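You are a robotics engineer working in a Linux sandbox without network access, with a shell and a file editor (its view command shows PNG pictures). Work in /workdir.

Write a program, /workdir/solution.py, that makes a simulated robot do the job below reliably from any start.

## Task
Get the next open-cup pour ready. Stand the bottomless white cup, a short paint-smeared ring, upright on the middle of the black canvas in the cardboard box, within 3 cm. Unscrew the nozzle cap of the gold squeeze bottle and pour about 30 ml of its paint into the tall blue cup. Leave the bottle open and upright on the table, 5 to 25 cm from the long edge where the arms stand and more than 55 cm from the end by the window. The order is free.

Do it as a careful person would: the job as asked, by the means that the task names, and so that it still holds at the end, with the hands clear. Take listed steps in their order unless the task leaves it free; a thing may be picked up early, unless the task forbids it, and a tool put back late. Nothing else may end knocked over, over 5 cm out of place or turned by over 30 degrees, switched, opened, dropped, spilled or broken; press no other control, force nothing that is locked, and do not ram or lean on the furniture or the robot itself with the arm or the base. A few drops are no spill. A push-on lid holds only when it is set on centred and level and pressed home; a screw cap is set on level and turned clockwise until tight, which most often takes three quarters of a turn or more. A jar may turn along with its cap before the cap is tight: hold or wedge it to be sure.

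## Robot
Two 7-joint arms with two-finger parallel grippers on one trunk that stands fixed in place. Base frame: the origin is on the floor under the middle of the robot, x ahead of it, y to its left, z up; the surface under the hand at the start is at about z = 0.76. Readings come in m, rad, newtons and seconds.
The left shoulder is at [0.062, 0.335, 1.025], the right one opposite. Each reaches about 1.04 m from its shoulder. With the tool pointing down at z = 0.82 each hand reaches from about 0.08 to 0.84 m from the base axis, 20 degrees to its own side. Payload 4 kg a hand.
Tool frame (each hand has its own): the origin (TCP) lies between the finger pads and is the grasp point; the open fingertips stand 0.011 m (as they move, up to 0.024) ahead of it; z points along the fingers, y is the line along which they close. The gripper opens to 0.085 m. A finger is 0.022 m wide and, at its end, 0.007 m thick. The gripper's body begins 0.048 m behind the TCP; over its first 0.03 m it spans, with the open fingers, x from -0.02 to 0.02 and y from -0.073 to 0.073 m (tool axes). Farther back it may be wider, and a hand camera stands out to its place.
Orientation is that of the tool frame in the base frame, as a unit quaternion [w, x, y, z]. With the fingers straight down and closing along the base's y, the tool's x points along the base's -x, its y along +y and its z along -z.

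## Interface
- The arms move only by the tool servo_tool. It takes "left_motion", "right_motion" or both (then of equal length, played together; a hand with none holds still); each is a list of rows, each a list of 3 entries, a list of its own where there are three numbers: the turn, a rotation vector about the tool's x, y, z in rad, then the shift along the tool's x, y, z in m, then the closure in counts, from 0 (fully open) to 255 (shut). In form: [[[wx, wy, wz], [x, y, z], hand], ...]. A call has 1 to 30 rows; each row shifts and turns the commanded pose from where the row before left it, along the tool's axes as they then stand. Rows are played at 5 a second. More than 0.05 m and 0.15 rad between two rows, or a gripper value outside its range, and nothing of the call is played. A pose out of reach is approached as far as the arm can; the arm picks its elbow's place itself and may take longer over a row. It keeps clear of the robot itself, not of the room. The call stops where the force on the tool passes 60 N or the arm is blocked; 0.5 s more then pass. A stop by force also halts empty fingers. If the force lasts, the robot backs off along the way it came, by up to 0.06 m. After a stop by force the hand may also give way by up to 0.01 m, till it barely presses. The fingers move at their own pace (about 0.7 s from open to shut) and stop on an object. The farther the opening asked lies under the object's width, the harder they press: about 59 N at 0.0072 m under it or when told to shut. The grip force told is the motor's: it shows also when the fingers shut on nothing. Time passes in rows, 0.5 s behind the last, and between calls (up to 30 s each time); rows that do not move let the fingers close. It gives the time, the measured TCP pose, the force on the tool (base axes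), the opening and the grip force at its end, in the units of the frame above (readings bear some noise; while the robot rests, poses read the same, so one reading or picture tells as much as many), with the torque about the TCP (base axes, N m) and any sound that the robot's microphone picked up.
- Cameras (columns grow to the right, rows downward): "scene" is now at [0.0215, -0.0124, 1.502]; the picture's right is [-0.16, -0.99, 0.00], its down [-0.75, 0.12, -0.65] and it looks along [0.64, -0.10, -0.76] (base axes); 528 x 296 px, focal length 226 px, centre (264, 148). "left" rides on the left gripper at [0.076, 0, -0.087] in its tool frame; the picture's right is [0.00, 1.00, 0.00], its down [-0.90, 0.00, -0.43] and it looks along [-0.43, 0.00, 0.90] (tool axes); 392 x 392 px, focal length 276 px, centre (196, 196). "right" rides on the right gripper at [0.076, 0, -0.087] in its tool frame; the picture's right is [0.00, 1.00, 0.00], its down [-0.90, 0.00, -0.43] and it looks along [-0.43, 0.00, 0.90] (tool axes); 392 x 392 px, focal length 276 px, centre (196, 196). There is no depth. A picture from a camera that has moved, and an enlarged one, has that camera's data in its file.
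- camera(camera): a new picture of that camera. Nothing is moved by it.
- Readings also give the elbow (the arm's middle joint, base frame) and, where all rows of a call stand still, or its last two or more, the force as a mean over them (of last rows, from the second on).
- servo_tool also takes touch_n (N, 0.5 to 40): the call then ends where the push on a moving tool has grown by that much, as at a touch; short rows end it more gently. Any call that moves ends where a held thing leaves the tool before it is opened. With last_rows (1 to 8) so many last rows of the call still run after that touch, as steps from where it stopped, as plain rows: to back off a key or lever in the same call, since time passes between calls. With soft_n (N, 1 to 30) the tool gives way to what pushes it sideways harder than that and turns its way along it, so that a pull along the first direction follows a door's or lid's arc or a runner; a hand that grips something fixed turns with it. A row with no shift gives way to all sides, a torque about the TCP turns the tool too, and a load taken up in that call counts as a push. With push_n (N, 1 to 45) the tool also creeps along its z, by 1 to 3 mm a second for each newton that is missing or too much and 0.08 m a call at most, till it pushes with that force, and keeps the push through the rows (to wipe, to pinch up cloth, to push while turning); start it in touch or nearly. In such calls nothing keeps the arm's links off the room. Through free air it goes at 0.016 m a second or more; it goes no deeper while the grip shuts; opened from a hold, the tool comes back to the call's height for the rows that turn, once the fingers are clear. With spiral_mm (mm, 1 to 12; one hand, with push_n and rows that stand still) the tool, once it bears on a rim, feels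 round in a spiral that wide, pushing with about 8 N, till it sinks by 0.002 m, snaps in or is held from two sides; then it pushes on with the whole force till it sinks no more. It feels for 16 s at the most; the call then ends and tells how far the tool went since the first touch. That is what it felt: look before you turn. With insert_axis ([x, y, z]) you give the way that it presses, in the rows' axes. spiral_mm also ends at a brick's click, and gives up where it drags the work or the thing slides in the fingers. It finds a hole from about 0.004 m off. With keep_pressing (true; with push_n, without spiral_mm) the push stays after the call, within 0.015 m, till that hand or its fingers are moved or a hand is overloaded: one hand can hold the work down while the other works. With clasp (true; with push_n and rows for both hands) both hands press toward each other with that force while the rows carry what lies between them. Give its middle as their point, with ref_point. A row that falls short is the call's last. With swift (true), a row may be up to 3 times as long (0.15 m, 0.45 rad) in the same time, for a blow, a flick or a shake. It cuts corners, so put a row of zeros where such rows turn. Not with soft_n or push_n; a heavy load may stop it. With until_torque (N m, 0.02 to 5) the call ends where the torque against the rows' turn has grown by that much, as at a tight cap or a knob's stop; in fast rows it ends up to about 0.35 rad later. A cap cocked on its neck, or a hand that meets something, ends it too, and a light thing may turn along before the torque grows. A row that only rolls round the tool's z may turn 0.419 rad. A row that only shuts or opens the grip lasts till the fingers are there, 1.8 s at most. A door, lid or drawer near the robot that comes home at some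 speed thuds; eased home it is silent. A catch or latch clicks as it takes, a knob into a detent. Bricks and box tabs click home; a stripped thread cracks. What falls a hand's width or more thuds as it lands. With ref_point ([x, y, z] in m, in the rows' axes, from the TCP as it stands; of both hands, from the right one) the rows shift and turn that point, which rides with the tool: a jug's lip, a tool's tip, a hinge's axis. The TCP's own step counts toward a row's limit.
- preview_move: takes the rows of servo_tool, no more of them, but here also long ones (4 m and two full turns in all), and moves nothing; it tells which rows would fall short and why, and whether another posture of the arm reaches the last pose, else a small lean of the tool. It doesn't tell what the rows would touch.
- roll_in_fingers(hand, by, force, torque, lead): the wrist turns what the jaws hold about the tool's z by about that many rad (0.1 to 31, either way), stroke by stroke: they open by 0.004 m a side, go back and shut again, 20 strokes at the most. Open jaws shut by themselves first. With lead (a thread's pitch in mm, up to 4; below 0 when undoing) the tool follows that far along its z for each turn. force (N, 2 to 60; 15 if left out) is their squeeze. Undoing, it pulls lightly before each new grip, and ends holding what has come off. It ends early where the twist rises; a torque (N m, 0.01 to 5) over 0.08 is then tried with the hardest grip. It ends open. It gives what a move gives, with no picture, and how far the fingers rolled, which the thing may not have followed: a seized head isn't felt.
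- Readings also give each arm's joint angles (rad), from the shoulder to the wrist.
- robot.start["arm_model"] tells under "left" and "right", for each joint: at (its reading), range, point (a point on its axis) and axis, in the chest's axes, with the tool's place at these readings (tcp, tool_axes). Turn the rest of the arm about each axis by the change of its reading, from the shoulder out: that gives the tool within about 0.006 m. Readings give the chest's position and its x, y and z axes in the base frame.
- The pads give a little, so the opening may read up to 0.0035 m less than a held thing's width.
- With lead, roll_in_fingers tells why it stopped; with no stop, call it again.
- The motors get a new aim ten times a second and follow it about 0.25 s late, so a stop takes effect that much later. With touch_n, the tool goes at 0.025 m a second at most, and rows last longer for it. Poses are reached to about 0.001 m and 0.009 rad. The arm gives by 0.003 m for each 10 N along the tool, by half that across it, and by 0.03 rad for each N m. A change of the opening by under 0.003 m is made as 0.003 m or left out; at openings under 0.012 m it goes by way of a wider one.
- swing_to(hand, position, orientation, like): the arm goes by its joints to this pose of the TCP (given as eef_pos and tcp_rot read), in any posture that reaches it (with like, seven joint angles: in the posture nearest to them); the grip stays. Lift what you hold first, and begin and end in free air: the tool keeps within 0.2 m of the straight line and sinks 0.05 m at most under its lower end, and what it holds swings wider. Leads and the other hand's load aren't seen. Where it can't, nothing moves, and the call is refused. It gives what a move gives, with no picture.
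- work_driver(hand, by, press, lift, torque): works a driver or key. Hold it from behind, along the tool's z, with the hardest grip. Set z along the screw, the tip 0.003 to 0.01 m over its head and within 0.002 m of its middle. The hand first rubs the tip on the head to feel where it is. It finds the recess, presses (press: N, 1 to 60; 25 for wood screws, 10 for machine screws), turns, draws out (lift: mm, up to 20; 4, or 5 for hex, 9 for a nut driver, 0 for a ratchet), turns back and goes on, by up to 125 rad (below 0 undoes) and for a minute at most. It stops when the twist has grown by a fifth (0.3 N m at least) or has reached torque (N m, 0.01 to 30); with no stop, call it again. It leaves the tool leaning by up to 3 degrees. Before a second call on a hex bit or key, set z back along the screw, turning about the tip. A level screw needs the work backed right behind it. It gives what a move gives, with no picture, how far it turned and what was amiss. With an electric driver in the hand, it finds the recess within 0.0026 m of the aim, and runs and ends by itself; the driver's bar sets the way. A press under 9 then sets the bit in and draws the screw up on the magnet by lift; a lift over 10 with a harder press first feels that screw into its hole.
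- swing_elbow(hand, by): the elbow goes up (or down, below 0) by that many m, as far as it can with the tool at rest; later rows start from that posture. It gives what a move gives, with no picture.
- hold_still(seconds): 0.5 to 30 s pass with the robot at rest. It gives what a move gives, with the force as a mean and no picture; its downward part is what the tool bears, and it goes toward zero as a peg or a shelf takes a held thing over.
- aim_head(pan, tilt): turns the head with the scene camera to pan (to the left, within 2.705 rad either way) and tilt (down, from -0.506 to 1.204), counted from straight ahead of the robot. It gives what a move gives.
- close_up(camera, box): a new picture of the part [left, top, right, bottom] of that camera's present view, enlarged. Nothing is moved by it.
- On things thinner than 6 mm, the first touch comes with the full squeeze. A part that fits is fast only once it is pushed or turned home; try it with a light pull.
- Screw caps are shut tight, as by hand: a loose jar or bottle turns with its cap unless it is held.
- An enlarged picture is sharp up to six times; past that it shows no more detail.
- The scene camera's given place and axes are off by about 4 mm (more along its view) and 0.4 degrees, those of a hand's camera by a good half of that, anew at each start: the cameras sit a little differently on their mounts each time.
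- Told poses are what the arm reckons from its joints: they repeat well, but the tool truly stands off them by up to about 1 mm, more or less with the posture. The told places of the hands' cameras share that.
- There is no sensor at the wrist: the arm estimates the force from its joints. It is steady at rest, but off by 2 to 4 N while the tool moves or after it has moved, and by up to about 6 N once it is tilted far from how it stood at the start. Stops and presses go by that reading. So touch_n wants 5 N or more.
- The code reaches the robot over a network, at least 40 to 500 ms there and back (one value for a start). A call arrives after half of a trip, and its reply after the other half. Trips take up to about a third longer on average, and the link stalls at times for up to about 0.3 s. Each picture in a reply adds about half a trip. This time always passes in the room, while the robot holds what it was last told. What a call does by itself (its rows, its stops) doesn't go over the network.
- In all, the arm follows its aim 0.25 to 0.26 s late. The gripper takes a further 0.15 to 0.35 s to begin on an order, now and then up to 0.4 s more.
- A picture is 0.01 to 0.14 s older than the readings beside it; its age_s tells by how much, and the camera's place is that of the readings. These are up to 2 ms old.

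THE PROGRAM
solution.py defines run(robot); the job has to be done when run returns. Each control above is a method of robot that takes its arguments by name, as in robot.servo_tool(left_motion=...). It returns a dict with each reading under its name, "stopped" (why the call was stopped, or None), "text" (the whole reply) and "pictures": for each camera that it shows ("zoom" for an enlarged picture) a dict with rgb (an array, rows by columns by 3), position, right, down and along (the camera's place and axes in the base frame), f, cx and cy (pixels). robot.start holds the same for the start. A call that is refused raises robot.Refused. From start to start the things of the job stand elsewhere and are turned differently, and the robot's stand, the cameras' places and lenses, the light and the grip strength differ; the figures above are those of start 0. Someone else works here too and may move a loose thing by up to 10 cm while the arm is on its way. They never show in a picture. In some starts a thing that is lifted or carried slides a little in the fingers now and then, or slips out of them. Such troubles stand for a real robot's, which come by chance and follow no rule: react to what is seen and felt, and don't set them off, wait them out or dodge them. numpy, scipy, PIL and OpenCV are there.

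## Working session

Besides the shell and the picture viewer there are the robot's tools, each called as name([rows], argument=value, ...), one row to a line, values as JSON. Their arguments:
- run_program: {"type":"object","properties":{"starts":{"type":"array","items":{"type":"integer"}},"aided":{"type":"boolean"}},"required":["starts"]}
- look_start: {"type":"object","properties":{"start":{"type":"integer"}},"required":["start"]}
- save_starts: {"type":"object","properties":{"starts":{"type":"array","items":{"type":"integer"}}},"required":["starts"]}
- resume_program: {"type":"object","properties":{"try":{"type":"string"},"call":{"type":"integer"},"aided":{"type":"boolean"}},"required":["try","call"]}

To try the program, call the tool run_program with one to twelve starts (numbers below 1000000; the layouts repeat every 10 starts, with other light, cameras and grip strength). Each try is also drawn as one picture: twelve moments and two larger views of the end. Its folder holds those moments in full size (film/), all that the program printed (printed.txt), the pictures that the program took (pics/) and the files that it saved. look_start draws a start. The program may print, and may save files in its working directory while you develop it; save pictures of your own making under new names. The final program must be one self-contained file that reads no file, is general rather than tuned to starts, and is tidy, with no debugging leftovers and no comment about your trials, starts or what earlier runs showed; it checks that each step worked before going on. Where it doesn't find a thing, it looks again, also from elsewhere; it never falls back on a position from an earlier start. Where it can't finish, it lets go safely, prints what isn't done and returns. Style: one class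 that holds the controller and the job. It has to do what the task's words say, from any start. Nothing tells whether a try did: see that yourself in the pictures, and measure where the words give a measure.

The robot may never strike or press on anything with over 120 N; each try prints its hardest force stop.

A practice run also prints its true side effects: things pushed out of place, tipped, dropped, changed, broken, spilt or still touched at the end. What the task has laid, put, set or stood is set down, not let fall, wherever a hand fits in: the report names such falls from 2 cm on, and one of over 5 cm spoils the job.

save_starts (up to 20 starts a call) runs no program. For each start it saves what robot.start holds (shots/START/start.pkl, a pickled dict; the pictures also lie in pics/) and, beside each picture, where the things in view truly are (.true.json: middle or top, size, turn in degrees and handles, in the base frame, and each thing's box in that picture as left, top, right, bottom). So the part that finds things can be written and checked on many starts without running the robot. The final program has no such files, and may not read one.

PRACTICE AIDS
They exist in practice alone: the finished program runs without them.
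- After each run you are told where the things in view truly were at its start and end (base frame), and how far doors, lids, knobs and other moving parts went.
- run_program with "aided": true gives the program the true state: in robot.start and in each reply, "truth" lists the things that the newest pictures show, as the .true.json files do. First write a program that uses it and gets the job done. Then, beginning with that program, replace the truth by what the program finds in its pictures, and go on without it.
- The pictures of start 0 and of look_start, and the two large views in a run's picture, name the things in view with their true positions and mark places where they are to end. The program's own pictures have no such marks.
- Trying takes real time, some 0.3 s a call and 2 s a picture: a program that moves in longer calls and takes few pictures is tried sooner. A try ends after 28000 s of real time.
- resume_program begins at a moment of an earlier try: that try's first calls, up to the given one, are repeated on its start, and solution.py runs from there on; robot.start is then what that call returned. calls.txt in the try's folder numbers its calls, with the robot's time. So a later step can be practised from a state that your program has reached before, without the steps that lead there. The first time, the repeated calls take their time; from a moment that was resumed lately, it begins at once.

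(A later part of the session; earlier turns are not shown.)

View /tmp/m.png

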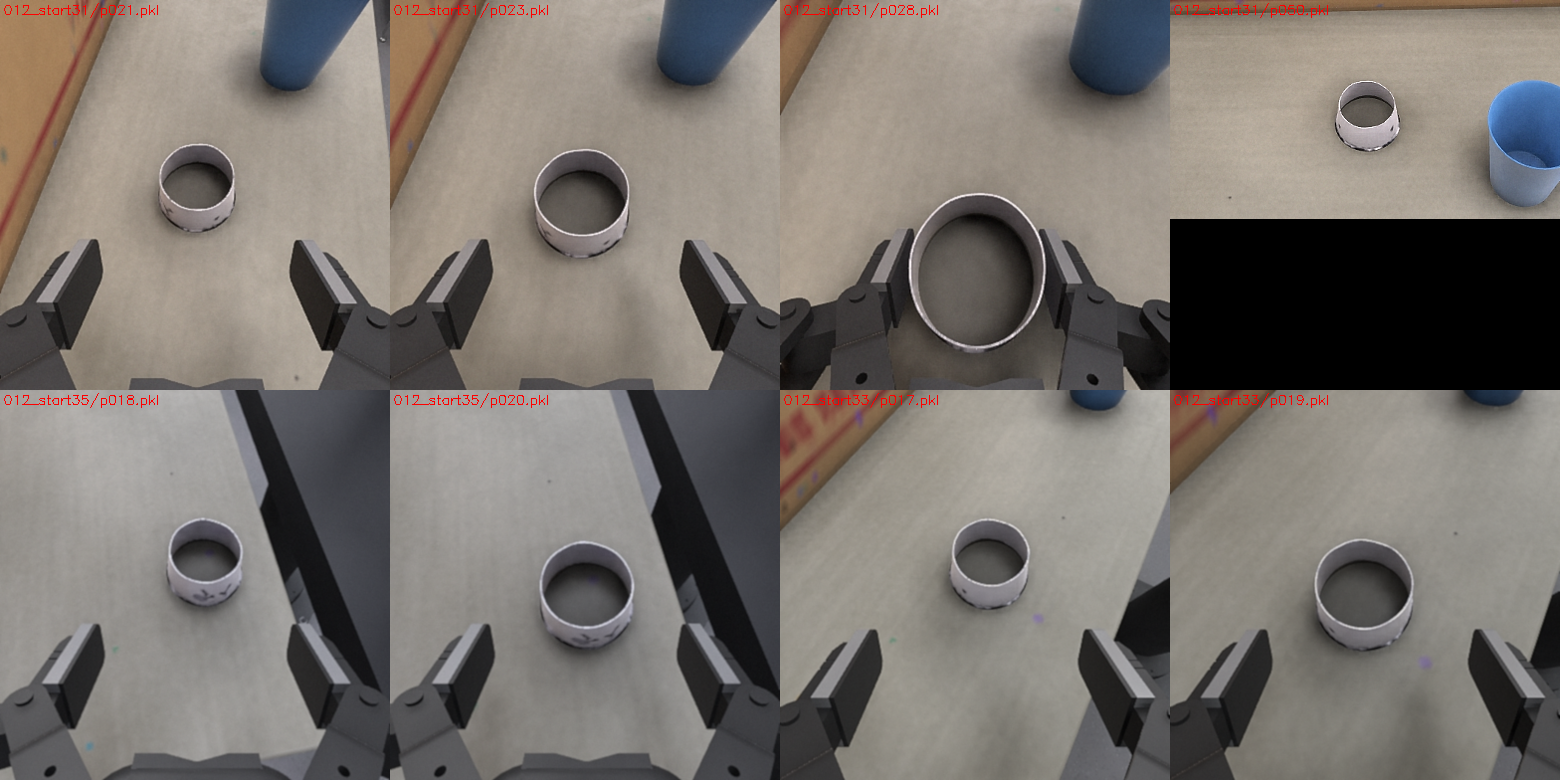

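```bash
cd /workdir/dev; ls -la; wc main.py; cat main.py | sed -n 1,420p
```

```text
total 248
drwxr-xr-x 2 agent agent  4096 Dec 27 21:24 .
drwxr-xr-x 7 agent agent  4096 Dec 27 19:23 ..
-rw-r--r-- 1 agent agent  3026 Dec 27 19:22 base.py
-rwxr-xr-x 1 agent agent   153 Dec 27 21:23 build.sh
-rw-r--r-- 1 agent agent   525 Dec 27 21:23 ed.py
-rw-r--r-- 1 agent agent  2468 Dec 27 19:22 kin.py
-rwxr-xr-x 1 agent agent   238 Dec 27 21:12 lg.sh
-rw-r--r-- 1 agent agent   278 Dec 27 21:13 ls.py
-rw-r--r-- 1 agent agent 53847 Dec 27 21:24 main.py
-rw-r--r-- 1 agent agent 37321 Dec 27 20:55 main_v1.py
-rw-r--r-- 1 agent agent 43843 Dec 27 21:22 main_v2.py
-rw-r--r-- 1 agent agent   755 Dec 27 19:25 mont.py
-rw-r--r-- 1 agent agent  5424 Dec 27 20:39 see.py
-rw-r--r-- 1 agent agent   788 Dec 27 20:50 show.py
-rw-r--r-- 1 agent agent  1693 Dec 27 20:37 t1.py
-rw-r--r-- 1 agent agent  1148 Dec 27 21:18 t10.py
-rw-r--r-- 1 agent agent   761 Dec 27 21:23 t11.py
-rw-r--r-- 1 agent agent  1615 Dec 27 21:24 t12.py
-rw-r--r-- 1 agent agent   705 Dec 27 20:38 t2.py
-rw-r--r-- 1 agent agent  1185 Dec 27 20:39 t3.py
-rw-r--r-- 1 agent agent   724 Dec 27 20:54 t4.py
-rw-r--r-- 1 agent agent  1283 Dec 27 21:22 t5.py
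-rw-r--r-- 1 agent agent   517 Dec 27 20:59 t6.py
-rw-r--r-- 1 agent agent  1169 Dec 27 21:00 t7.py
-rw-r--r-- 1 agent agent  1234 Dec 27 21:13 t8.py
-rw-r--r-- 1 agent agent   833 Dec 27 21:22 t9.py
-rw-r--r-- 1 agent agent  1203 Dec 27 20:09 vis0.py
-rw-r--r-- 1 agent agent  5123 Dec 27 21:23 wrap.py
 1035  5825 53847 main.py
"""Prepares an open-cup pour: ring on the canvas, 30 ml of gold paint in the blue cup."""
import math
from contextlib import suppress

import cv2
import numpy as np
from scipy.ndimage import gaussian_filter1d, map_coordinates, maximum_filter, median_filter
from scipy.optimize import least_squares
from scipy.spatial.transform import Rotation

UP = np.array([0.0, 0.0, 1.0])

# The things, in m. A profile lists (height, radius) from the foot up.
TABLE, SLAB = 0.76, 0.03
CANVAS_TOP, CANVAS_SIDE, CANVAS_DEPTH = 0.849, 0.296, 0.044
BOX_TOP, BOX_LEAN = 1.0, 0.11
RING = ((0.0, 0.0329), (0.039, 0.0288))
CUP = ((0.0, 0.0305), (0.11, 0.0446))
CUP_INSIDE = ((0.001, 0.0295), (0.11, 0.0435))
BOTTLE = ((0.002, 0.0255), (0.114, 0.026), (0.135, 0.017))
BULK = {"ring": (0.034, 0.04), "cup": (0.045, 0.11), "bottle": (0.027, 0.192), "cap": (0.019, 0.047)}
RING_WIDTH, BOTTLE_WIDTH, CAP_WIDTH = 0.061, 0.0515, 0.037
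CAP_FOOT, MOUTH, MOUTH_RADIUS = 0.145, 0.158, 0.0145

# Height of the TCP over a thing's foot when it is gripped.
RING_GRIP, BOTTLE_GRIP, CAP_GRIP = 0.025, 0.075, 0.0235

# The pour: the dose and the puddle that just covers the cup's floor in ml, tilts in degrees.
DOSE, PUDDLE = 30.0, 13.0
DRY_TILT, FULL_TILT = 50, 120

# The robot.
SIDE = {"left": 1, "right": -1}
SHOULDER = {"left": np.array([0.06, 0.332, 1.025]), "right": np.array([0.06, -0.332, 1.025])}
UPPER_ARM, FOREARM, HAND = 0.421, 0.314, 0.309
JOINT_LIMITS = np.array([3.05, 2.2, 3.05, 2.53, 3.05, 2.04, 3.05])
CAMERA = np.array([0.076, 0.0, -0.087])
OPEN, AROUND_BOTTLE, AROUND_CAP = 0.0852, 0.075, 0.06
ALOFT = 1.12
POSTS = (((0.0, 0.0), 0.06, 1.6), ((0.06, 0.33), 0.055, 1.08), ((0.06, -0.33), 0.055, 1.08))


class PourSetup:
    """The controller and the job. A pose is (position, axes); a failed step raises RuntimeError."""

    def __init__(self, robot):
        self.robot = robot
        self.state = robot.start
        self.closure = {"left": 0, "right": 0}
        self.held = {"left": None, "right": None}
        self.parked = {"left": False, "right": False}
        self.places = {}
        self.views, self.head_error = {}, np.zeros(3)
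        self.edge = self.edge_slope = self.edge_span = self.wall = self.canvas = self.pitch = None
        self.ring_in_box = False
        self.slide, self.mouth, self.capped = 0.0, np.array([MOUTH - BOTTLE_GRIP, 0, 0]), True
        self.empty = None
        self.poured = 0.0

    # ---------------------------------------------------------------- moving

    def call(self, control, **arguments):
        try:
            reply = getattr(self.robot, control)(**arguments)
        except self.robot.Refused as refusal:
            raise RuntimeError(f"{control} was refused: {refusal}") from refusal
        if reply.get("left_eef_pos") is not None:
            self.state = reply
        return reply

    def pose(self, hand):
        w, x, y, z = self.state[hand + "_tcp_rot"]
        return np.array(self.state[hand + "_eef_pos"]), Rotation.from_quat([x, y, z, w]).as_matrix()

    @staticmethod
    def axes(heading, pitch=0.0, roll=0.0):
        """Tool axes for fingers that point along a heading and pitch down, camera on top (degrees)."""
        level = np.array([[0, 0, 1], [0, -1, 0], [1, 0, 0]])
        return (Rotation.from_euler("ZY", [heading, pitch], degrees=True).as_matrix() @ level
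                @ Rotation.from_euler("z", roll, degrees=True).as_matrix())

    @staticmethod
    def between(start, end, step, turn):
        """Evenly spaced poses that lead from one pose to another."""
        twist = Rotation.from_matrix(start[1].T @ end[1]).as_rotvec()
        count = max(1, math.ceil(np.linalg.norm(end[0] - start[0]) / step), math.ceil(np.linalg.norm(twist) / turn))
        return [(start[0] + (end[0] - start[0]) * k / count,
                 start[1] @ Rotation.from_rotvec(twist * k / count).as_matrix()) for k in range(1, count + 1)]

    def filled(self, poses):
        """The poses of a way, with more between those that lie far apart."""
        return poses[:1] + [pose for pair in zip(poses, poses[1:]) for pose in self.between(*pair, 0.08, 0.5)]

    def play(self, hand, poses, step=0.035, turn=0.12, **options):
        """Moves through the poses; returns why the move was stopped, or None."""
        rows, now = [], self.pose(hand)
        for goal in poses:
            for position, axes in self.between(now, goal, step, turn):
                twist = Rotation.from_matrix(now[1].T @ axes).as_rotvec()
                rows.append([twist.tolist(), (now[1].T @ (position - now[0])).tolist(), self.closure[hand]])
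                now = position, axes
        self.parked[hand] = False
        for first in range(0, len(rows), 30):
            stopped = self.call("servo_tool", **{hand + "_motion": rows[first:first + 30]}, **options)["stopped"]
            if stopped:
                return stopped
        return None

    def move(self, hand, *poses, step=0.035, turn=0.12):
        """Moves through the poses and checks that the hand has arrived with what it holds."""
        stopped = self.play(hand, poses, step, turn)
        self.check_hold(hand)
        if self.miss(hand, poses[-1]) > 0.005 and not stopped:
            self.raise_elbow(hand, 0.0)
            stopped = self.play(hand, poses[-1:], step, turn)
        if self.miss(hand, poses[-1]) > 0.008:
            raise RuntimeError(f"the {hand} hand did not get where it should ({stopped or 'it fell short'})")

    def miss(self, hand, goal):
        position, axes = self.pose(hand)
        return max(np.linalg.norm(position - goal[0]), 0.15 * Rotation.from_matrix(axes.T @ goal[1]).magnitude())

    def raised(self, hand, height):
        position, axes = self.pose(hand)
        return np.r_[position[:2], max(height, position[2])], axes

    def swing(self, hand, goal, joints=None, halvings=2):
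        """Goes to a pose by the joints, into the posture with the elbow up; in two halves if no way is found."""
        if joints is None:
            joints = np.clip(self.posture(hand, goal)[0], -JOINT_LIMITS, JOINT_LIMITS)
        x, y, z, w = Rotation.from_matrix(goal[1]).as_quat().tolist()
        self.parked[hand] = False
        with suppress(RuntimeError):
            self.call("swing_to", hand=hand, position=goal[0].tolist(), orientation=[w, x, y, z], like=joints.tolist())
        self.check_hold(hand)
        if self.miss(hand, goal) > 0.01:
            if not halvings:
                raise RuntimeError(f"the {hand} arm did not finish its swing")
            midway = (joints + self.state[hand + "_joint angles"]) / 2
            position, axes = self.pose_at(hand, midway)
            self.swing(hand, (self.lifted(position[:2], max(position[2], ALOFT)), axes), midway, halvings - 1)
            self.swing(hand, goal, joints, halvings - 1)

    def raise_elbow(self, hand, slack=0.03):
        sag = self.posture(hand, self.pose(hand))[1][2] - self.state[hand + "_elbow"][2]
        if sag > slack + 0.005:
            self.call("swing_elbow", hand=hand, by=float(sag))

    def grip(self, hand, opening):
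        """Drives the fingers to an opening and returns the one that they reach."""
        self.closure[hand] = int(np.clip(round((OPEN - opening) / OPEN * 255), 0, 255))
        self.call("servo_tool", **{hand + "_motion": [[[0, 0, 0], [0, 0, 0], self.closure[hand]]]})
        return self.state[hand + "_opening"]

    def take(self, hand, thing, width, squeeze):
        """Shuts the fingers on a thing and checks that they have stopped on it."""
        opening = self.grip(hand, width - squeeze)
        if abs(opening - width) > 0.008 or self.state[hand + "_grip_force"] < 1:
            raise RuntimeError(f"the fingers missed the {thing}")
        self.held[hand] = thing, opening
        self.places.pop(thing, None)

    def check_hold(self, hand):
        if self.held[hand]:
            thing, opening = self.held[hand]
            if self.state[hand + "_opening"] < opening - 0.006 or self.state[hand + "_grip_force"] < 0.6:
                self.held[hand] = None
                raise RuntimeError(f"the {thing} slipped out of the fingers")

    def set_down(self, hand, goal, slack=0.02):
        """Feels its way down to the pose until what the hand holds stands, which may be `slack` sooner."""
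        position, axes = goal
        if self.pose(hand)[0][2] > position[2] + slack + 0.025:
            self.move(hand, (position + (slack + 0.015) * UP, axes), step=0.02)
        before = math.inf
        for _ in range(4):
            self.play(hand, [(position - 0.006 * UP, axes)], step=0.004, touch_n=6)
            self.check_hold(hand)
            height = self.pose(hand)[0][2] - position[2]
            if height < 0.003 or (height < slack and before - height < 0.003):
                return
            before = height
        self.move(hand, self.raised(hand, position[2] + height + 0.02), step=0.01)
        raise RuntimeError(f"the {self.held[hand][0]} did not come to stand")

    def release(self, hand, opening):
        thing, self.held[hand] = self.held[hand][0], None
        self.places[thing] = self.pose(hand)[0][:2]
        self.grip(hand, opening)

    def lift_clear(self, hand):
        """Lifts a hand above everything, drawing it in where the arm is stretched."""
        high, axes = self.raised(hand, ALOFT)
        wrist = high - HAND * axes[:, 2] - SHOULDER[hand]
        spare = math.sqrt(max(0.69 ** 2 - wrist[2] ** 2, 0.0)) / np.linalg.norm(wrist[:2])
        high[:2] -= wrist[:2] * max(0.0, 1 - spare)
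        if self.miss(hand, (high, axes)) > 0.005:
            self.move(hand, (high, axes))

    def park(self, hand):
        """Takes an empty hand to its own side, out of the head camera's way."""
        if self.parked[hand] or self.held[hand]:
            return
        if self.state[hand + "_opening"] < AROUND_CAP - 0.003:
            self.grip(hand, AROUND_BOTTLE)
        self.lift_clear(hand)
        if hand == "left":
            self.swing(hand, (np.array([0.38, 0.46, 1.15]), self.axes(-70, 35)))
        else:
            self.swing(hand, (np.array([0.42, -0.48, 1.15]), self.axes(70)))
        self.parked[hand] = True

    # -------------------------------------------------------------- planning

    @staticmethod
    def posture(hand, pose):
        """Joint angles and elbow for a pose with the elbow up, and how far the wrist is from the shoulder."""
        position, axes = pose
        arm = position - HAND * axes[:, 2] - SHOULDER[hand]
        reach = np.linalg.norm(arm)
        span = np.clip(reach, 0.15, UPPER_ARM + FOREARM - 1e-4)
        swivel = math.atan2(arm[1], arm[0])
        bend = math.acos((span ** 2 - UPPER_ARM ** 2 - FOREARM ** 2) / (2 * UPPER_ARM * FOREARM))
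        lift = math.acos(arm[2] / reach) - math.atan2(FOREARM * math.sin(bend), UPPER_ARM + FOREARM * math.cos(bend))
        wrist = Rotation.from_euler("ZY", [swivel, lift + bend]).as_matrix().T @ axes @ np.diag([-1, -1, 1])
        flex = math.acos(np.clip(wrist[2, 2], -1, 1))
        rolls = np.array([math.atan2(wrist[1, 2], wrist[0, 2]), math.atan2(wrist[2, 1], -wrist[2, 0])])
        if hand == "right" or (axes[2, 2] > -0.95 and abs(rolls[1]) > math.pi / 2):
            flex, rolls = -flex, rolls - np.copysign(math.pi, rolls)
        joints = np.array([-SIDE[hand] * swivel, lift, 0, bend, SIDE[hand] * rolls[0], flex, SIDE[hand] * rolls[1]])
        elbow = SHOULDER[hand] + Rotation.from_euler("ZY", [swivel, lift]).apply(UPPER_ARM * UP)
        return joints, elbow, reach

    def pose_at(self, hand, joints):
        """The pose that joint angles give."""
        model = self.robot.start["arm_model"][hand]
        position, axes = np.array(model["tcp"]), np.array(model["tool_axes"]).T
        for angle, at, point, axis in list(zip(joints, model["at"], model["point"], model["axis"]))[::-1]:
            turn = Rotation.from_rotvec((angle - at) * np.array(axis)).as_matrix()
            position, axes = point + turn @ (position - point), turn @ axes
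        return position + self.state["chest position"], axes

    def body(self, hand, pose, opening=OPEN):
        """Spheres (x, y, z, radius) that cover the hand, the forearm and, at its width, the bottle."""
        half = opening / 2
        parts = [(0, 0, -0.085, 0.04), (0, 0, -0.13, 0.04), (0, 0, -0.19, 0.046), (0, 0, -0.25, 0.047),
                 (*CAMERA, 0.022)]
        for sign in (1, -1):
            parts += [(0, sign * (half + 0.004), 0.006, 0.013), (0, sign * (half + 0.011), -0.022, 0.014),
                      (0, sign * (half + 0.014), -0.055, 0.02), (0.065, sign * 0.025, -0.155, 0.028)]
        if opening == BOTTLE_WIDTH:
            parts += [(-0.058, 0, 0, 0.03), (-0.02, 0, 0, 0.027), (0.03, 0, 0, 0.027), (0.07, 0, 0, 0.02)]
        parts = np.array(parts, float)
        parts[:, :3] = pose[0] + parts[:, :3] @ pose[1].T
        forearm = np.linspace(pose[0] - HAND * pose[1][:, 2], self.posture(hand, pose)[1], 5)
        return np.vstack([parts, np.column_stack([forearm, np.full(5, 0.05)])])

    def depth(self, points):
        """Distance from the table's front edge."""
        points = np.asarray(points)
        return (points[..., 0] - self.edge - self.edge_slope * points[..., 1]) / math.hypot(1, self.edge_slope)

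    def on_table(self, depth, y):
        return np.stack(np.broadcast_arrays(self.edge + self.edge_slope * y + depth, y), -1)

    def room(self, hand, poses, opening=OPEN, skip=(), other=None):
        """The least margin, in m, that the poses leave to obstacles and to the arm's limits."""
        margin = 1.0
        for pose in poses:
            joints, _, reach = self.posture(hand, pose)
            slack = JOINT_LIMITS - np.abs(joints)
            slack[5] += 0.25  # the elbow swings out to spare the wrist
            margin = min(margin, 0.25 * slack.min(), 1.5 * (0.728 - reach))
            if margin < 0:
                return margin
        spheres = np.vstack([self.body(hand, pose, opening) for pose in poses])
        centres, radii = spheres[:, :3], spheres[:, 3]
        posts = [(xy, BULK[name][0], TABLE + BULK[name][1]) for name, xy in self.places.items() if name not in skip]
        gaps = [(np.linalg.norm(centres[:, :2] - xy, axis=1) - radius, top) for xy, radius, top in [*posts, *POSTS]]
        wall = self.wall - BOX_LEAN * (centres[:, 2].clip(TABLE, BOX_TOP) - TABLE)
        for aside, top in gaps + [(wall - self.depth(centres), BOX_TOP)]:
            margin = min(margin, (np.hypot(aside.clip(0), (centres[:, 2] - top).clip(0)) - radii).min())
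        if other is not None:
            apart = np.linalg.norm(centres[:, None] - other[:, :3], axis=2) - radii[:, None] - other[:, 3]
            margin = min(margin, apart.min())
        return margin

    @staticmethod
    def ranked(options, enough=0.04):
        """The choices of (margin, cost, choice) that have room, best first: margin counts up to a comfortable one."""
        options = [option for option in options if option[0] > 0.003]
        return [option[2] for option in sorted(options, key=lambda option: option[1] - min(option[0], enough))]

    def choose(self, options, what, enough=0.04):
        for choice in self.ranked(options, enough):
            return choice
        raise RuntimeError(f"there is no room to {what}")

    # ---------------------------------------------------------------- seeing

    def picture(self, control, camera, **arguments):
        picture = self.call(control, camera=camera, **arguments)["pictures"]["zoom" if arguments else camera]
        return {**picture, "position": picture["position"] - self.head_error * (camera == "scene")}

    def look(self, camera):
        self.views[camera] = self.picture("camera", camera)
        return self.views[camera]

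    def zoom(self, camera, points):
        """A new, enlarged picture of the part of a camera's last view that holds the points."""
        size = np.array(self.views[camera]["rgb"].shape[1::-1])
        pixels = self.project(self.views[camera], points)
        low, high = pixels.min(0), pixels.max(0)
        extent = size * np.clip(((high - low) / size).max(), 1 / 6, 1)
        corner = np.clip((low + high - extent) / 2, 0, size - extent)
        return self.picture("close_up", camera, box=[int(value) for value in (*corner, *(corner + extent))])

    def trim_head(self, error):
        """Takes out the error by which the head camera misplaced a thing that a hand has then found."""
        if np.linalg.norm(error) < 0.025:
            self.head_error[:2] += error
            self.edge -= error[0]
            self.places["cup"] = self.places["cup"] - error

    @staticmethod
    def project(picture, points):
        rays = np.asarray(points) - picture["position"]
        scale = picture["f"] / np.maximum(rays @ picture["along"], 0.01)
        return np.stack([picture["cx"] + scale * (rays @ picture["right"]),
                         picture["cy"] + scale * (rays @ picture["down"])], -1)

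    @staticmethod
    def sample(image, pixels):
        return map_coordinates(image, [pixels[..., 1] - 0.5, pixels[..., 0] - 0.5], order=1, cval=np.nan)

    @staticmethod
    def blueness(picture):
        rgb = cv2.GaussianBlur(picture["rgb"].astype(np.float32), (0, 0), 0.7)
        return (rgb[..., 2] - rgb[..., 0]) / (rgb[..., 2] + rgb[..., 0] + 30)

    @staticmethod
    def brightness(picture, channel):
        return np.log(cv2.GaussianBlur(picture["rgb"][..., channel].astype(np.float32), (0, 0), 0.7) + 20)

    @staticmethod
    def lifted(xy, z):
        xy = np.asarray(xy, float)
        return np.concatenate([xy, np.full(xy.shape[:-1] + (1,), z)], -1)

    def circle(self, xy, z, radius, count=48):
        angles = np.linspace(0, 2 * np.pi, count, endpoint=False)
        return self.lifted(np.asarray(xy)[:2] + radius * np.column_stack([np.cos(angles), np.sin(angles)]), z)

    def solid(self, xy, profile, foot=TABLE):
        return np.vstack([self.circle(xy, foot + height, radius) for height, radius in profile])

    def outline(self, picture, points):
        pixels = self.project(picture, points)
        return pixels[cv2.convexHull(pixels.astype(np.float32), returnPoints=False)[:, 0]]

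    @staticmethod
    def outside(polygons, pixels):
        """How far pixels lie outside the overlap of convex polygons, and the outward normals there."""
        corners = np.vstack(polygons)
        sides = np.vstack([np.roll(polygon, -1, 0) - polygon for polygon in polygons])
        normals = sides[:, ::-1] * [1, -1] / (np.linalg.norm(sides, axis=1, keepdims=True) + 1e-9)
        distances = pixels @ normals.T - (corners * normals).sum(1)
        return distances.max(1), normals[distances.argmax(1)]

    def border(self, polygons, count=80):
        """Points along the border of the overlap of convex polygons, with their outward normals."""
        points = []
        for polygon in polygons:
            loop = np.vstack([polygon, polygon[:1]])
            run = np.r_[0, np.cumsum(np.linalg.norm(np.diff(loop, axis=0), axis=1))]
            stations = (np.arange(count) + 0.5) * run[-1] / count
            points.append(np.column_stack([np.interp(stations, run, loop[:, k]) for k in (0, 1)]))
        points = np.vstack(points)
        distances, normals = self.outside(polygons, points)
        return points[distances < 0.05], normals[distances < 0.05]

    def fit(self, image, model, guess, reach, contrast, hidden=None):
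        """Fits a model's outline to where the image falls off outward, searching `reach` pixels to each side.

        Returns the model's values and the share of the visible outline that lies on such an edge.
        """
        values, share = np.array(guess, float), 0.0
        for span in np.maximum(3.0, reach / np.array([1, 2, 3])):
            points, normals = self.border(model(values))
            run = np.linspace(-span, span, 4 * int(span) + 1)
            profiles = self.sample(image, points[:, None] + run[:, None] * normals[:, None])
            seen = ~np.isnan(profiles).any(1)
            if hidden is not None:
                seen &= ~hidden(points)
            if seen.sum() < max(12, 0.35 * len(points)):
                return values, 0.0
            falls = -6.3 * gaussian_filter1d(profiles[seen], 2.5, axis=1, order=1, mode="nearest")
            edges = (points[seen] + run[falls.argmax(1), None] * normals[seen])[falls.max(1) > contrast]
            if len(edges) < 10:
                return values, 0.0
            result = least_squares(lambda v: self.outside(model(v), edges)[0], values, loss="cauchy",
                                   f_scale=max(0.7, span / 8), x_scale=0.001, max_nfev=15)
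            values, share = result.x, np.sum(np.abs(result.fun) < max(1.0, reach / 8)) / seen.sum()
        return values, share

    def spot(self, picture, thing, grid, foot=TABLE):
        """Where on the grid of places the ring, the cup or the bottle stands in the picture, or None."""
        def around(offsets):
            return self.sample(image, self.project(picture, self.lifted(grid, 0)[:, :, None] + offsets))

        def model(xy):
            if thing == "ring":  # the shaded floor that shows through both of its ends
                return [self.outline(picture, self.circle(xy, foot + height, radius)) for height, radius in RING]
            return [self.outline(picture, self.solid(xy, profile, foot))]

        if thing == "ring":
            image, contrast, needed = -self.brightness(picture, 2), 0.12, 0.65
            wall = np.min([around(self.circle((0, 0), foot + height, np.interp(height, *zip(*RING)), 12))
                           for height in (0.01, 0.025, 0.039)], 0)
            score = around(self.circle((0, 0), foot + 0.02, 0.007, 6)).mean(-1) - np.sort(wall)[..., -4:].mean(-1)
```

```bash
cd /workdir/dev; sed -n 420,760p main.py
```

```text
            score = around(self.circle((0, 0), foot + 0.02, 0.007, 6)).mean(-1) - np.sort(wall)[..., -4:].mean(-1)
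        else:
            profile, colour = (CUP, 0.15) if thing == "cup" else (BOTTLE, -0.5)
            image, contrast, needed = np.sign(colour) * self.blueness(picture), 0.06, 0.5
            surface = [(height, 0.92 * np.interp(height, *zip(*profile))) for height in (0.003, 0.04, 0.075, 0.11)]
            score = np.nan_to_num(around(self.solid((0, 0), surface, foot)[::5]) / abs(colour), nan=0.4)
            score = score.clip(0, 1).mean(-1) - 0.3
        score = np.nan_to_num(score, nan=-1)
        peaks = np.argwhere((score == maximum_filter(score, 9)) & (score > 0.15))
        fits = [(None, needed)]
        for row, column in sorted(peaks, key=lambda peak: -score[tuple(peak)])[:4]:
            distance = np.linalg.norm(self.lifted(grid[row, column], foot + 0.03) - picture["position"])
            fits.append(self.fit(image, model, grid[row, column], 0.012 * picture["f"] / distance, contrast))
        self.last_share = [round(float(f[1]), 2) for f in fits[1:]]
        return max(fits, key=lambda found: found[1])[0]

    @staticmethod
    def near(xy, reach=0.13, step=0.005):
        steps = np.arange(-reach, reach + step / 2, step)
        return np.asarray(xy)[:2] + np.stack(np.meshgrid(steps, steps), -1)

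    def strip(self):
        """Places on the free strip of table in front of the box."""
        return self.on_table(np.arange(0.01, self.wall + 0.02, 0.005)[:, None],
                             np.arange(-0.75, self.edge_span[1] + 0.03, 0.005)[None])

    def find_table(self, picture):
        """Finds the table's front edge, how far it runs, and the foot of the box's front wall."""
        def along(image, x, z):
            return self.sample(image, self.project(picture, self.lifted(np.stack(np.broadcast_arrays(x, ys), -1), z)))

        warm = -self.blueness(picture)
        wood = self.brightness(picture, 1) + 3 * warm
        xs, ys = np.arange(0.1, 0.5, 0.003)[:, None], np.arange(-1.4, 0.8, 0.01)
        lines = []
        for slope in np.arange(-0.12, 0.121, 0.01):
            floor, rim, inner = (along(wood, xs + slope * ys + offset, TABLE - SLAB) for offset in (-0.008, 0.008, 0.1))
            steps = np.where(np.abs(inner - rim) < 0.25, np.nan_to_num(rim - floor).clip(0, 0.8), 0)
            row = steps.sum(1).argmax()
            lines.append((steps[row].sum(), xs[row, 0], slope, ys[median_filter(steps[row], 9) > 0.15]))
        _, edge, slope, seen = max(lines, key=lambda line: line[0])
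        depths = np.arange(0.1, 0.6, 0.003)
        tints = along(warm, edge + slope * ys + depths[:, None], TABLE)
        cardboard = (tints > np.nanmedian(tints[0]) + 0.08).sum(1) > 35
        if len(seen) < 50 or not cardboard.any():
            return False
        self.edge, self.edge_slope, self.edge_span = edge, slope, (seen.min(), seen.max())
        self.wall = depths[cardboard.argmax()]
        return True

    def survey(self, thing):
        """Finds a thing on the table with the head camera, or else from where the hands wait."""
        for camera, pan in (("scene", 0.0), ("scene", 0.4), ("scene", -0.4), ("left", 0.0), ("right", 0.0)):
            self.aim_head(pan)
            xy = self.spot(self.look(camera), thing, self.strip())
            if xy is not None:
                closer = self.zoom(camera, self.solid(xy, ((0, 0.09), (BULK[thing][1], 0.09))))
                xy = self.spot(closer, thing, self.near(xy, 0.03))
            if xy is not None:
                self.places[thing] = xy
                return xy
        raise RuntimeError(f"the {thing} was not found")

    def aim_head(self, pan, tilt=0.92):
        if np.abs(np.array(self.state["head pan, tilt"]) - [pan, tilt]).max() > 0.03:
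            self.call("aim_head", pan=pan, tilt=tilt)

    def glance(self, *things):
        """Updates the places of things that the head camera sees; returns how far any has moved."""
        view, moved = self.look("scene"), 0.0
        for thing in things:
            xy = self.spot(view, thing, self.near(self.places[thing]) if thing in self.places else self.strip())
            if xy is not None:
                moved = max(moved, np.linalg.norm(xy - self.places.get(thing, xy)))
                self.places[thing] = xy
        return moved

    def find_canvas(self, picture, guess, reach):
        """The middle of the dark square that stands out most within reach of the guess, or None."""
        image, yaws = self.brightness(picture, 1), np.arange(0.0, 90.0, 6.0)
        dark, plain = np.nanpercentile(self.sample(image, self.project(picture, self.lifted(self.near(guess, 0.25), CANVAS_TOP))), (8, 55))
        image = ((image - dark) / max(plain - dark, 0.1)).clip(0, 1)
        for step, band in ((0.012, 0.016), (0.004, 0.007), (0.0015, 0.004)):
            grid, found = self.near(guess, reach, step).reshape(-1, 2), []
            for yaw in yaws:
                contrasts, weights = [], []
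                for side in range(4):
                    _, along, out = self.axes(yaw + 90 * side).T
                    facing = out[:2] @ (picture["position"][:2] - guess) > CANVAS_SIDE / 2
                    border = (self.lifted(grid, CANVAS_TOP - CANVAS_DEPTH * facing)[:, None]
                              + CANVAS_SIDE * (out / 2 + np.linspace(-0.47, 0.47, 24)[:, None] * along))
                    outer, inner = (self.sample(image, self.project(picture, border + way * band * out)) for way in (1, -1))
                    contrasts.append(np.nan_to_num(outer - inner).mean(1))
                    weights.append(0.3 if facing else 1.0)  # a side that faces the camera ends in shadow
                contrast = np.average(contrasts, 0, weights)
                found.append((contrast.max(), yaw, grid[contrast.argmax()]))
            contrast, yaw, guess = max(found, key=lambda square: square[0])
            reach, yaws = 1.5 * step, yaw + np.linspace(-1, 1, 7) * (yaws[1] - yaws[0])
        self.last_share = contrast, yaw  # DEV
        return guess if contrast > 0.2 else None

    def check_seat(self):
        """Sees how far the bottle has slid in the right hand, where its mouth is and whether the cap is on."""
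        picture = self.look("right")
        position, axes = self.pose("right")
        gold = -self.blueness(picture)

        def shade(x, y, z):
            points = np.stack(np.broadcast_arrays(x, y, z), -1)
            return self.sample(gold, self.project(picture, position + points @ axes.T))

        slide, ahead = (grid.reshape(-1, 1) for grid in np.meshgrid(np.arange(-0.012, 0.046, 0.001),
                                                                    np.arange(-0.014, 0.0141, 0.001)))
        heights = np.linspace(0.085, BOTTLE[2][0], 18)
        radii = np.interp(heights, *zip(*BOTTLE))
        turned = radii / (ahead - CAMERA[2])  # seen from close by, the outline lies before the axis
        x, y, z = heights - BOTTLE_GRIP - slide, radii * np.sqrt(1 - turned ** 2), ahead - radii * turned
        falls = sum(np.nan_to_num(shade(x, side * (y - 0.0007), z) - shade(x, side * (y + 0.0007), z)).clip(-0.2, 0.2)
                    for side in (1, -1)).mean(1)
        self.last_share = falls.max(), slide[falls.argmax(), 0], ahead[falls.argmax(), 0]  # DEV
        if falls.max() < 0.1:
            raise RuntimeError("the bottle is not seen between the fingers")
        self.slide, ahead = slide[falls.argmax(), 0], ahead[falls.argmax(), 0]
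        self.mouth = np.array([MOUTH - BOTTLE_GRIP - self.slide, 0, ahead])
        across = np.linspace(-0.008, 0.008, 9)
        neck, belly = (np.nanmedian(shade(self.mouth[0] - down, across, ahead - 0.015)) for down in (0.006, 0.045))
        self.capped = neck < 0.55 * belly
        self.last_share += neck, belly  # DEV

    def track(self, hand, thing, settle=True):
        """Finds a thing again with a hand's camera, until it is seen at rest; fails if it is gone or far off."""
        known = self.places[thing]
        for _ in range(6):
            before = self.places[thing]
            xy = self.spot(self.look(hand), thing, self.near(before, 0.13 if thing == "cup" else 0.04))
            if xy is None:
                break
            self.places[thing] = xy
            if np.linalg.norm(xy - known) > 0.03:
                break
            if not settle or np.linalg.norm(xy - before) < 0.0035:
                return xy
            self.call("hold_still", seconds=0.5)
        raise RuntimeError(f"the {thing} is no longer where it was")

    def look_into_cup(self, expected):
        """From an enlarged picture: the height of the disc at the cup's bottom, and the blueness of its floor's parts."""
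        def rim(values):
            return [self.outline(picture, self.circle(values[:2], TABLE + CUP[1][0], values[2], 96))]

        def disc(values):
            return [self.outline(picture, self.circle(xy + values[2] * picture["right"][:2], values[0], values[1], 96))]

        def hidden(pixels):
            return self.outside(rim([*xy, CUP[1][1] - 0.004]), pixels)[0] > 0

        picture = self.zoom("left", self.solid(expected, ((0, 0.035), (0.11, 0.052))))
        image = self.blueness(picture)
        (*xy, radius), share = self.fit(image, rim, (*expected, CUP[1][1]), 14, 0.05)
        if share < 0.5 or np.linalg.norm(xy - expected) > 0.005:
            raise RuntimeError("the cup is no longer where it was")
        self.last_share = np.round(1000 * (xy - expected), 2), round(1000 * radius, 2), round(float(share), 2)  # DEV
        fits = [self.fit(-image, disc, (TABLE + height, np.interp(height, *zip(*CUP_INSIDE)), 0), 12, 0.04, hidden)
                for height in (0.002, 0.012)]
        values, share = max(fits, key=lambda found: found[1])
        self.last_share += np.round(1000 * values, 2), round(float(share), 2)  # DEV
        floor = self.near(xy, CUP_INSIDE[0][1], 0.002).reshape(-1, 2)
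        floor = floor[np.linalg.norm(floor - xy, axis=1) < CUP_INSIDE[0][1] - 0.002]
        floor = self.project(picture, self.lifted(floor, self.empty[0] if self.empty else values[0]))
        return values[0] if share > 0.3 else None, self.sample(image, floor[~hidden(floor)])

    def gauge(self, xy):
        """How many ml of paint lie in the cup: from the puddle's size at first, and then from its level."""
        level, tints = self.look_into_cup(xy)
        covered = np.mean(tints < self.empty[1] - 0.09)
        if covered < 0.96 or level is None:
            return PUDDLE * covered
        depth = level - self.empty[0]
        radius = np.interp(CUP_INSIDE[0][0] + depth / 2, *zip(*CUP_INSIDE))
        return max(PUDDLE * covered, 1e6 * math.pi * radius ** 2 * depth)

    # -------------------------------------------------------------- the ring

    def over_canvas(self, back, height, xy=None):
        """The left hand's pose this far short of the canvas's middle (or of xy), pointing away from its shoulder."""
        away = self.canvas - SHOULDER["left"][:2]
        away /= np.linalg.norm(away)
        axes = self.axes(math.degrees(math.atan2(away[1], away[0])), self.pitch)
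        return self.lifted((self.canvas if xy is None else xy) - back * away, height), axes

    def survey_canvas(self):
        """Finds the canvas with the head camera, and the steepest pitch of the hand that still reaches it."""
        guess = self.on_table(self.wall + 0.33, 0.0)
        for pan, tilt in ((0.0, 0.92), (0.0, 0.7), (0.25, 0.8)):
            self.aim_head(pan, tilt)
            self.look("scene")
            self.canvas = self.find_canvas(self.zoom("scene", self.circle(guess, CANVAS_TOP, 0.36)), guess, 0.2)
            if self.canvas is not None:
                for self.pitch in range(42, 25, -1):
                    if self.posture("left", self.over_canvas(-0.005, CANVAS_TOP + RING_GRIP + 0.02))[2] < 0.722:
                        break
                return
        raise RuntimeError("the canvas was not found")

    def refine_canvas(self):
        xy = self.find_canvas(self.look("left"), self.canvas, 0.11)
        if xy is None:
            raise RuntimeError("the canvas is not seen from above")
        self.canvas = xy

    def way_to_ring(self, xy, heading):
        """The left hand's poses down to a ring: aloft, far, close, gripping, and aloft again."""
        axes = self.axes(heading, self.pitch)
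        grasp = self.lifted(xy, TABLE + RING_GRIP)
        far, close = grasp - 0.12 * axes[:, 2], grasp - 0.07 * axes[:, 2]
        return [(position, axes) for position in (self.lifted(far[:2], 1.1), far, close, grasp, self.lifted(xy, 1.1))]

    def plan_ring(self, xy):
        options = [(self.room("left", self.filled(self.way_to_ring(xy, heading)), skip=["ring"]),
                    abs(heading + 50) * 5e-5, heading) for heading in range(-170, 180, 10)]
        return self.choose(options, "take the ring")

    def take_ring(self, close, grasp):
        self.move("left", close)
        if self.play("left", [grasp], step=0.01, touch_n=10):
            self.move("left", close)
            raise RuntimeError("the hand met something on its way to the ring")
        self.take("left", "ring", RING_WIDTH, 0.006)

    def pick_ring(self):
        xy = self.survey("ring")
        self.glance("cup", "bottle")
        heading = self.plan_ring(xy)
        aloft, far = self.way_to_ring(xy, heading)[:2]
        self.swing("left", aloft)
        self.grip("left", OPEN)
        self.move("left", far)
        self.move("left", self.way_to_ring(self.track("left", "ring", settle=False), heading)[2])
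        _, _, close, grasp, aloft = self.way_to_ring(self.track("left", "ring"), heading)
        self.take_ring(close, grasp)
        self.move("left", self.raised("left", TABLE + 0.09), step=0.012)
        self.move("left", aloft)

    def ring_on_canvas(self):
        xy = self.spot(self.look("left"), "ring", self.near(self.canvas, 0.14), CANVAS_TOP)
        self.ring_in_box = xy is not None
        if xy is None:
            raise RuntimeError("the ring is not seen upright on the canvas")
        return xy

    def place_ring(self):
        if self.canvas is None:
            self.survey_canvas()
        if not (self.held["left"] or self.ring_in_box):
            self.pick_ring()
        standing = CANVAS_TOP + RING_GRIP
        self.lift_clear("left")
        self.swing("left", self.over_canvas(0.3, ALOFT))
        self.ring_in_box = True
        self.refine_canvas()
        self.move("left", self.over_canvas(0.2, 1.06), self.over_canvas(0.12, 1.0))
        self.raise_elbow("left", 0.01)
        if not self.held["left"]:
            xy = self.ring_on_canvas()
            self.grip("left", OPEN)
            self.take_ring(self.over_canvas(0.05, 0.92, xy), self.over_canvas(0, standing, xy))
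            self.move("left", self.over_canvas(0.01, standing + 0.02, xy), step=0.01)
        self.move("left", self.over_canvas(0.02, 0.925), self.over_canvas(0, standing + 0.02), step=0.025)
        self.set_down("left", self.over_canvas(0, standing))
        self.release("left", OPEN)
        self.places.pop("ring")
        self.move("left", self.over_canvas(0.05, 0.92), step=0.015)
        self.move("left", self.over_canvas(0.12, 1.0))
        xy = self.ring_on_canvas()
        self.move("left", self.over_canvas(0.2, 1.06), self.over_canvas(0.3, ALOFT))
        self.refine_canvas()
        if np.linalg.norm(xy - self.canvas) > 0.018:
            raise RuntimeError("the ring stands off the middle of the canvas")

    # ------------------------------------------------------------ the bottle

    def beside(self, xy, heading, back=0.0, lift=0.0):
        """The right hand's pose for a bottle that stands at xy, or this far back and up from it."""
        axes = self.axes(heading)
        return self.lifted(xy, TABLE + BOTTLE_GRIP + lift) - back * axes[:, 2], axes

    def heading(self):
        pointing = self.pose("right")[1][:, 2]
        return math.degrees(math.atan2(pointing[1], pointing[0]))

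    def way_to_bottle(self, xy, heading):
        return [self.beside(xy, heading, back, lift) for back, lift in ((0.11, 0.2), (0.11, 0), (0.06, 0), (0, 0))]

    def plan_bottle(self, xy):
        options = [(self.room("right", self.filled(self.way_to_bottle(xy, heading)), AROUND_BOTTLE, skip=["bottle"]),
                    abs(heading - 80) * 1e-4, heading) for heading in range(10, 160, 5)]
        return self.choose(options, "take the bottle")

    def take_bottle(self, heading):
        """Finds the bottle from close by and grips it."""
        self.move("right", *self.way_to_bottle(self.track("right", "bottle"), heading)[2:], step=0.012)
        self.take("right", "bottle", BOTTLE_WIDTH, 0.009)
        self.check_seat()

    def hold_bottle(self):
        """Has the right hand hold the bottle from the side, in a new grip if it has slid in the old one."""
        if self.held["right"]:
            self.check_seat()
            if abs(self.slide) > 0.012:
                self.stand_bottle()
                self.regrip()
            return
        self.park("left")
        self.park("right")
        xy = self.survey("bottle")
        self.glance("cup")
        heading = self.plan_bottle(xy)
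        aloft, far = self.way_to_bottle(xy, heading)[:2]
        self.grip("right", AROUND_BOTTLE)
        self.move("right", (self.lifted(aloft[0][:2], 1.1), aloft[1]), aloft)
        self.raise_elbow("right")
        self.move("right", far)
        self.move("right", self.way_to_bottle(self.track("right", "bottle", settle=False), heading)[2], step=0.02)
        self.take_bottle(heading)
        self.trim_head(xy - self.pose("right")[0][:2])

    def leave_standing(self):
        """Opens the fingers round the bottle that stands in them and draws them back."""
        xy, heading = self.pose("right")[0][:2], self.heading()
        self.release("right", AROUND_BOTTLE)
        self.move("right", self.beside(xy, heading, 0.06), step=0.015)

    def regrip(self):
        self.leave_standing()
        self.take_bottle(self.heading())

    def way_with_bottle(self, xy, heading, height=0.0):
        """A free way for the upright bottle to at least this height over a place: low if it can be, or None."""
        start, first = self.pose("right")[0][:2], self.heading()
        options = []
        for lift in {max(0.03, height), max(0.14, height)}:
```

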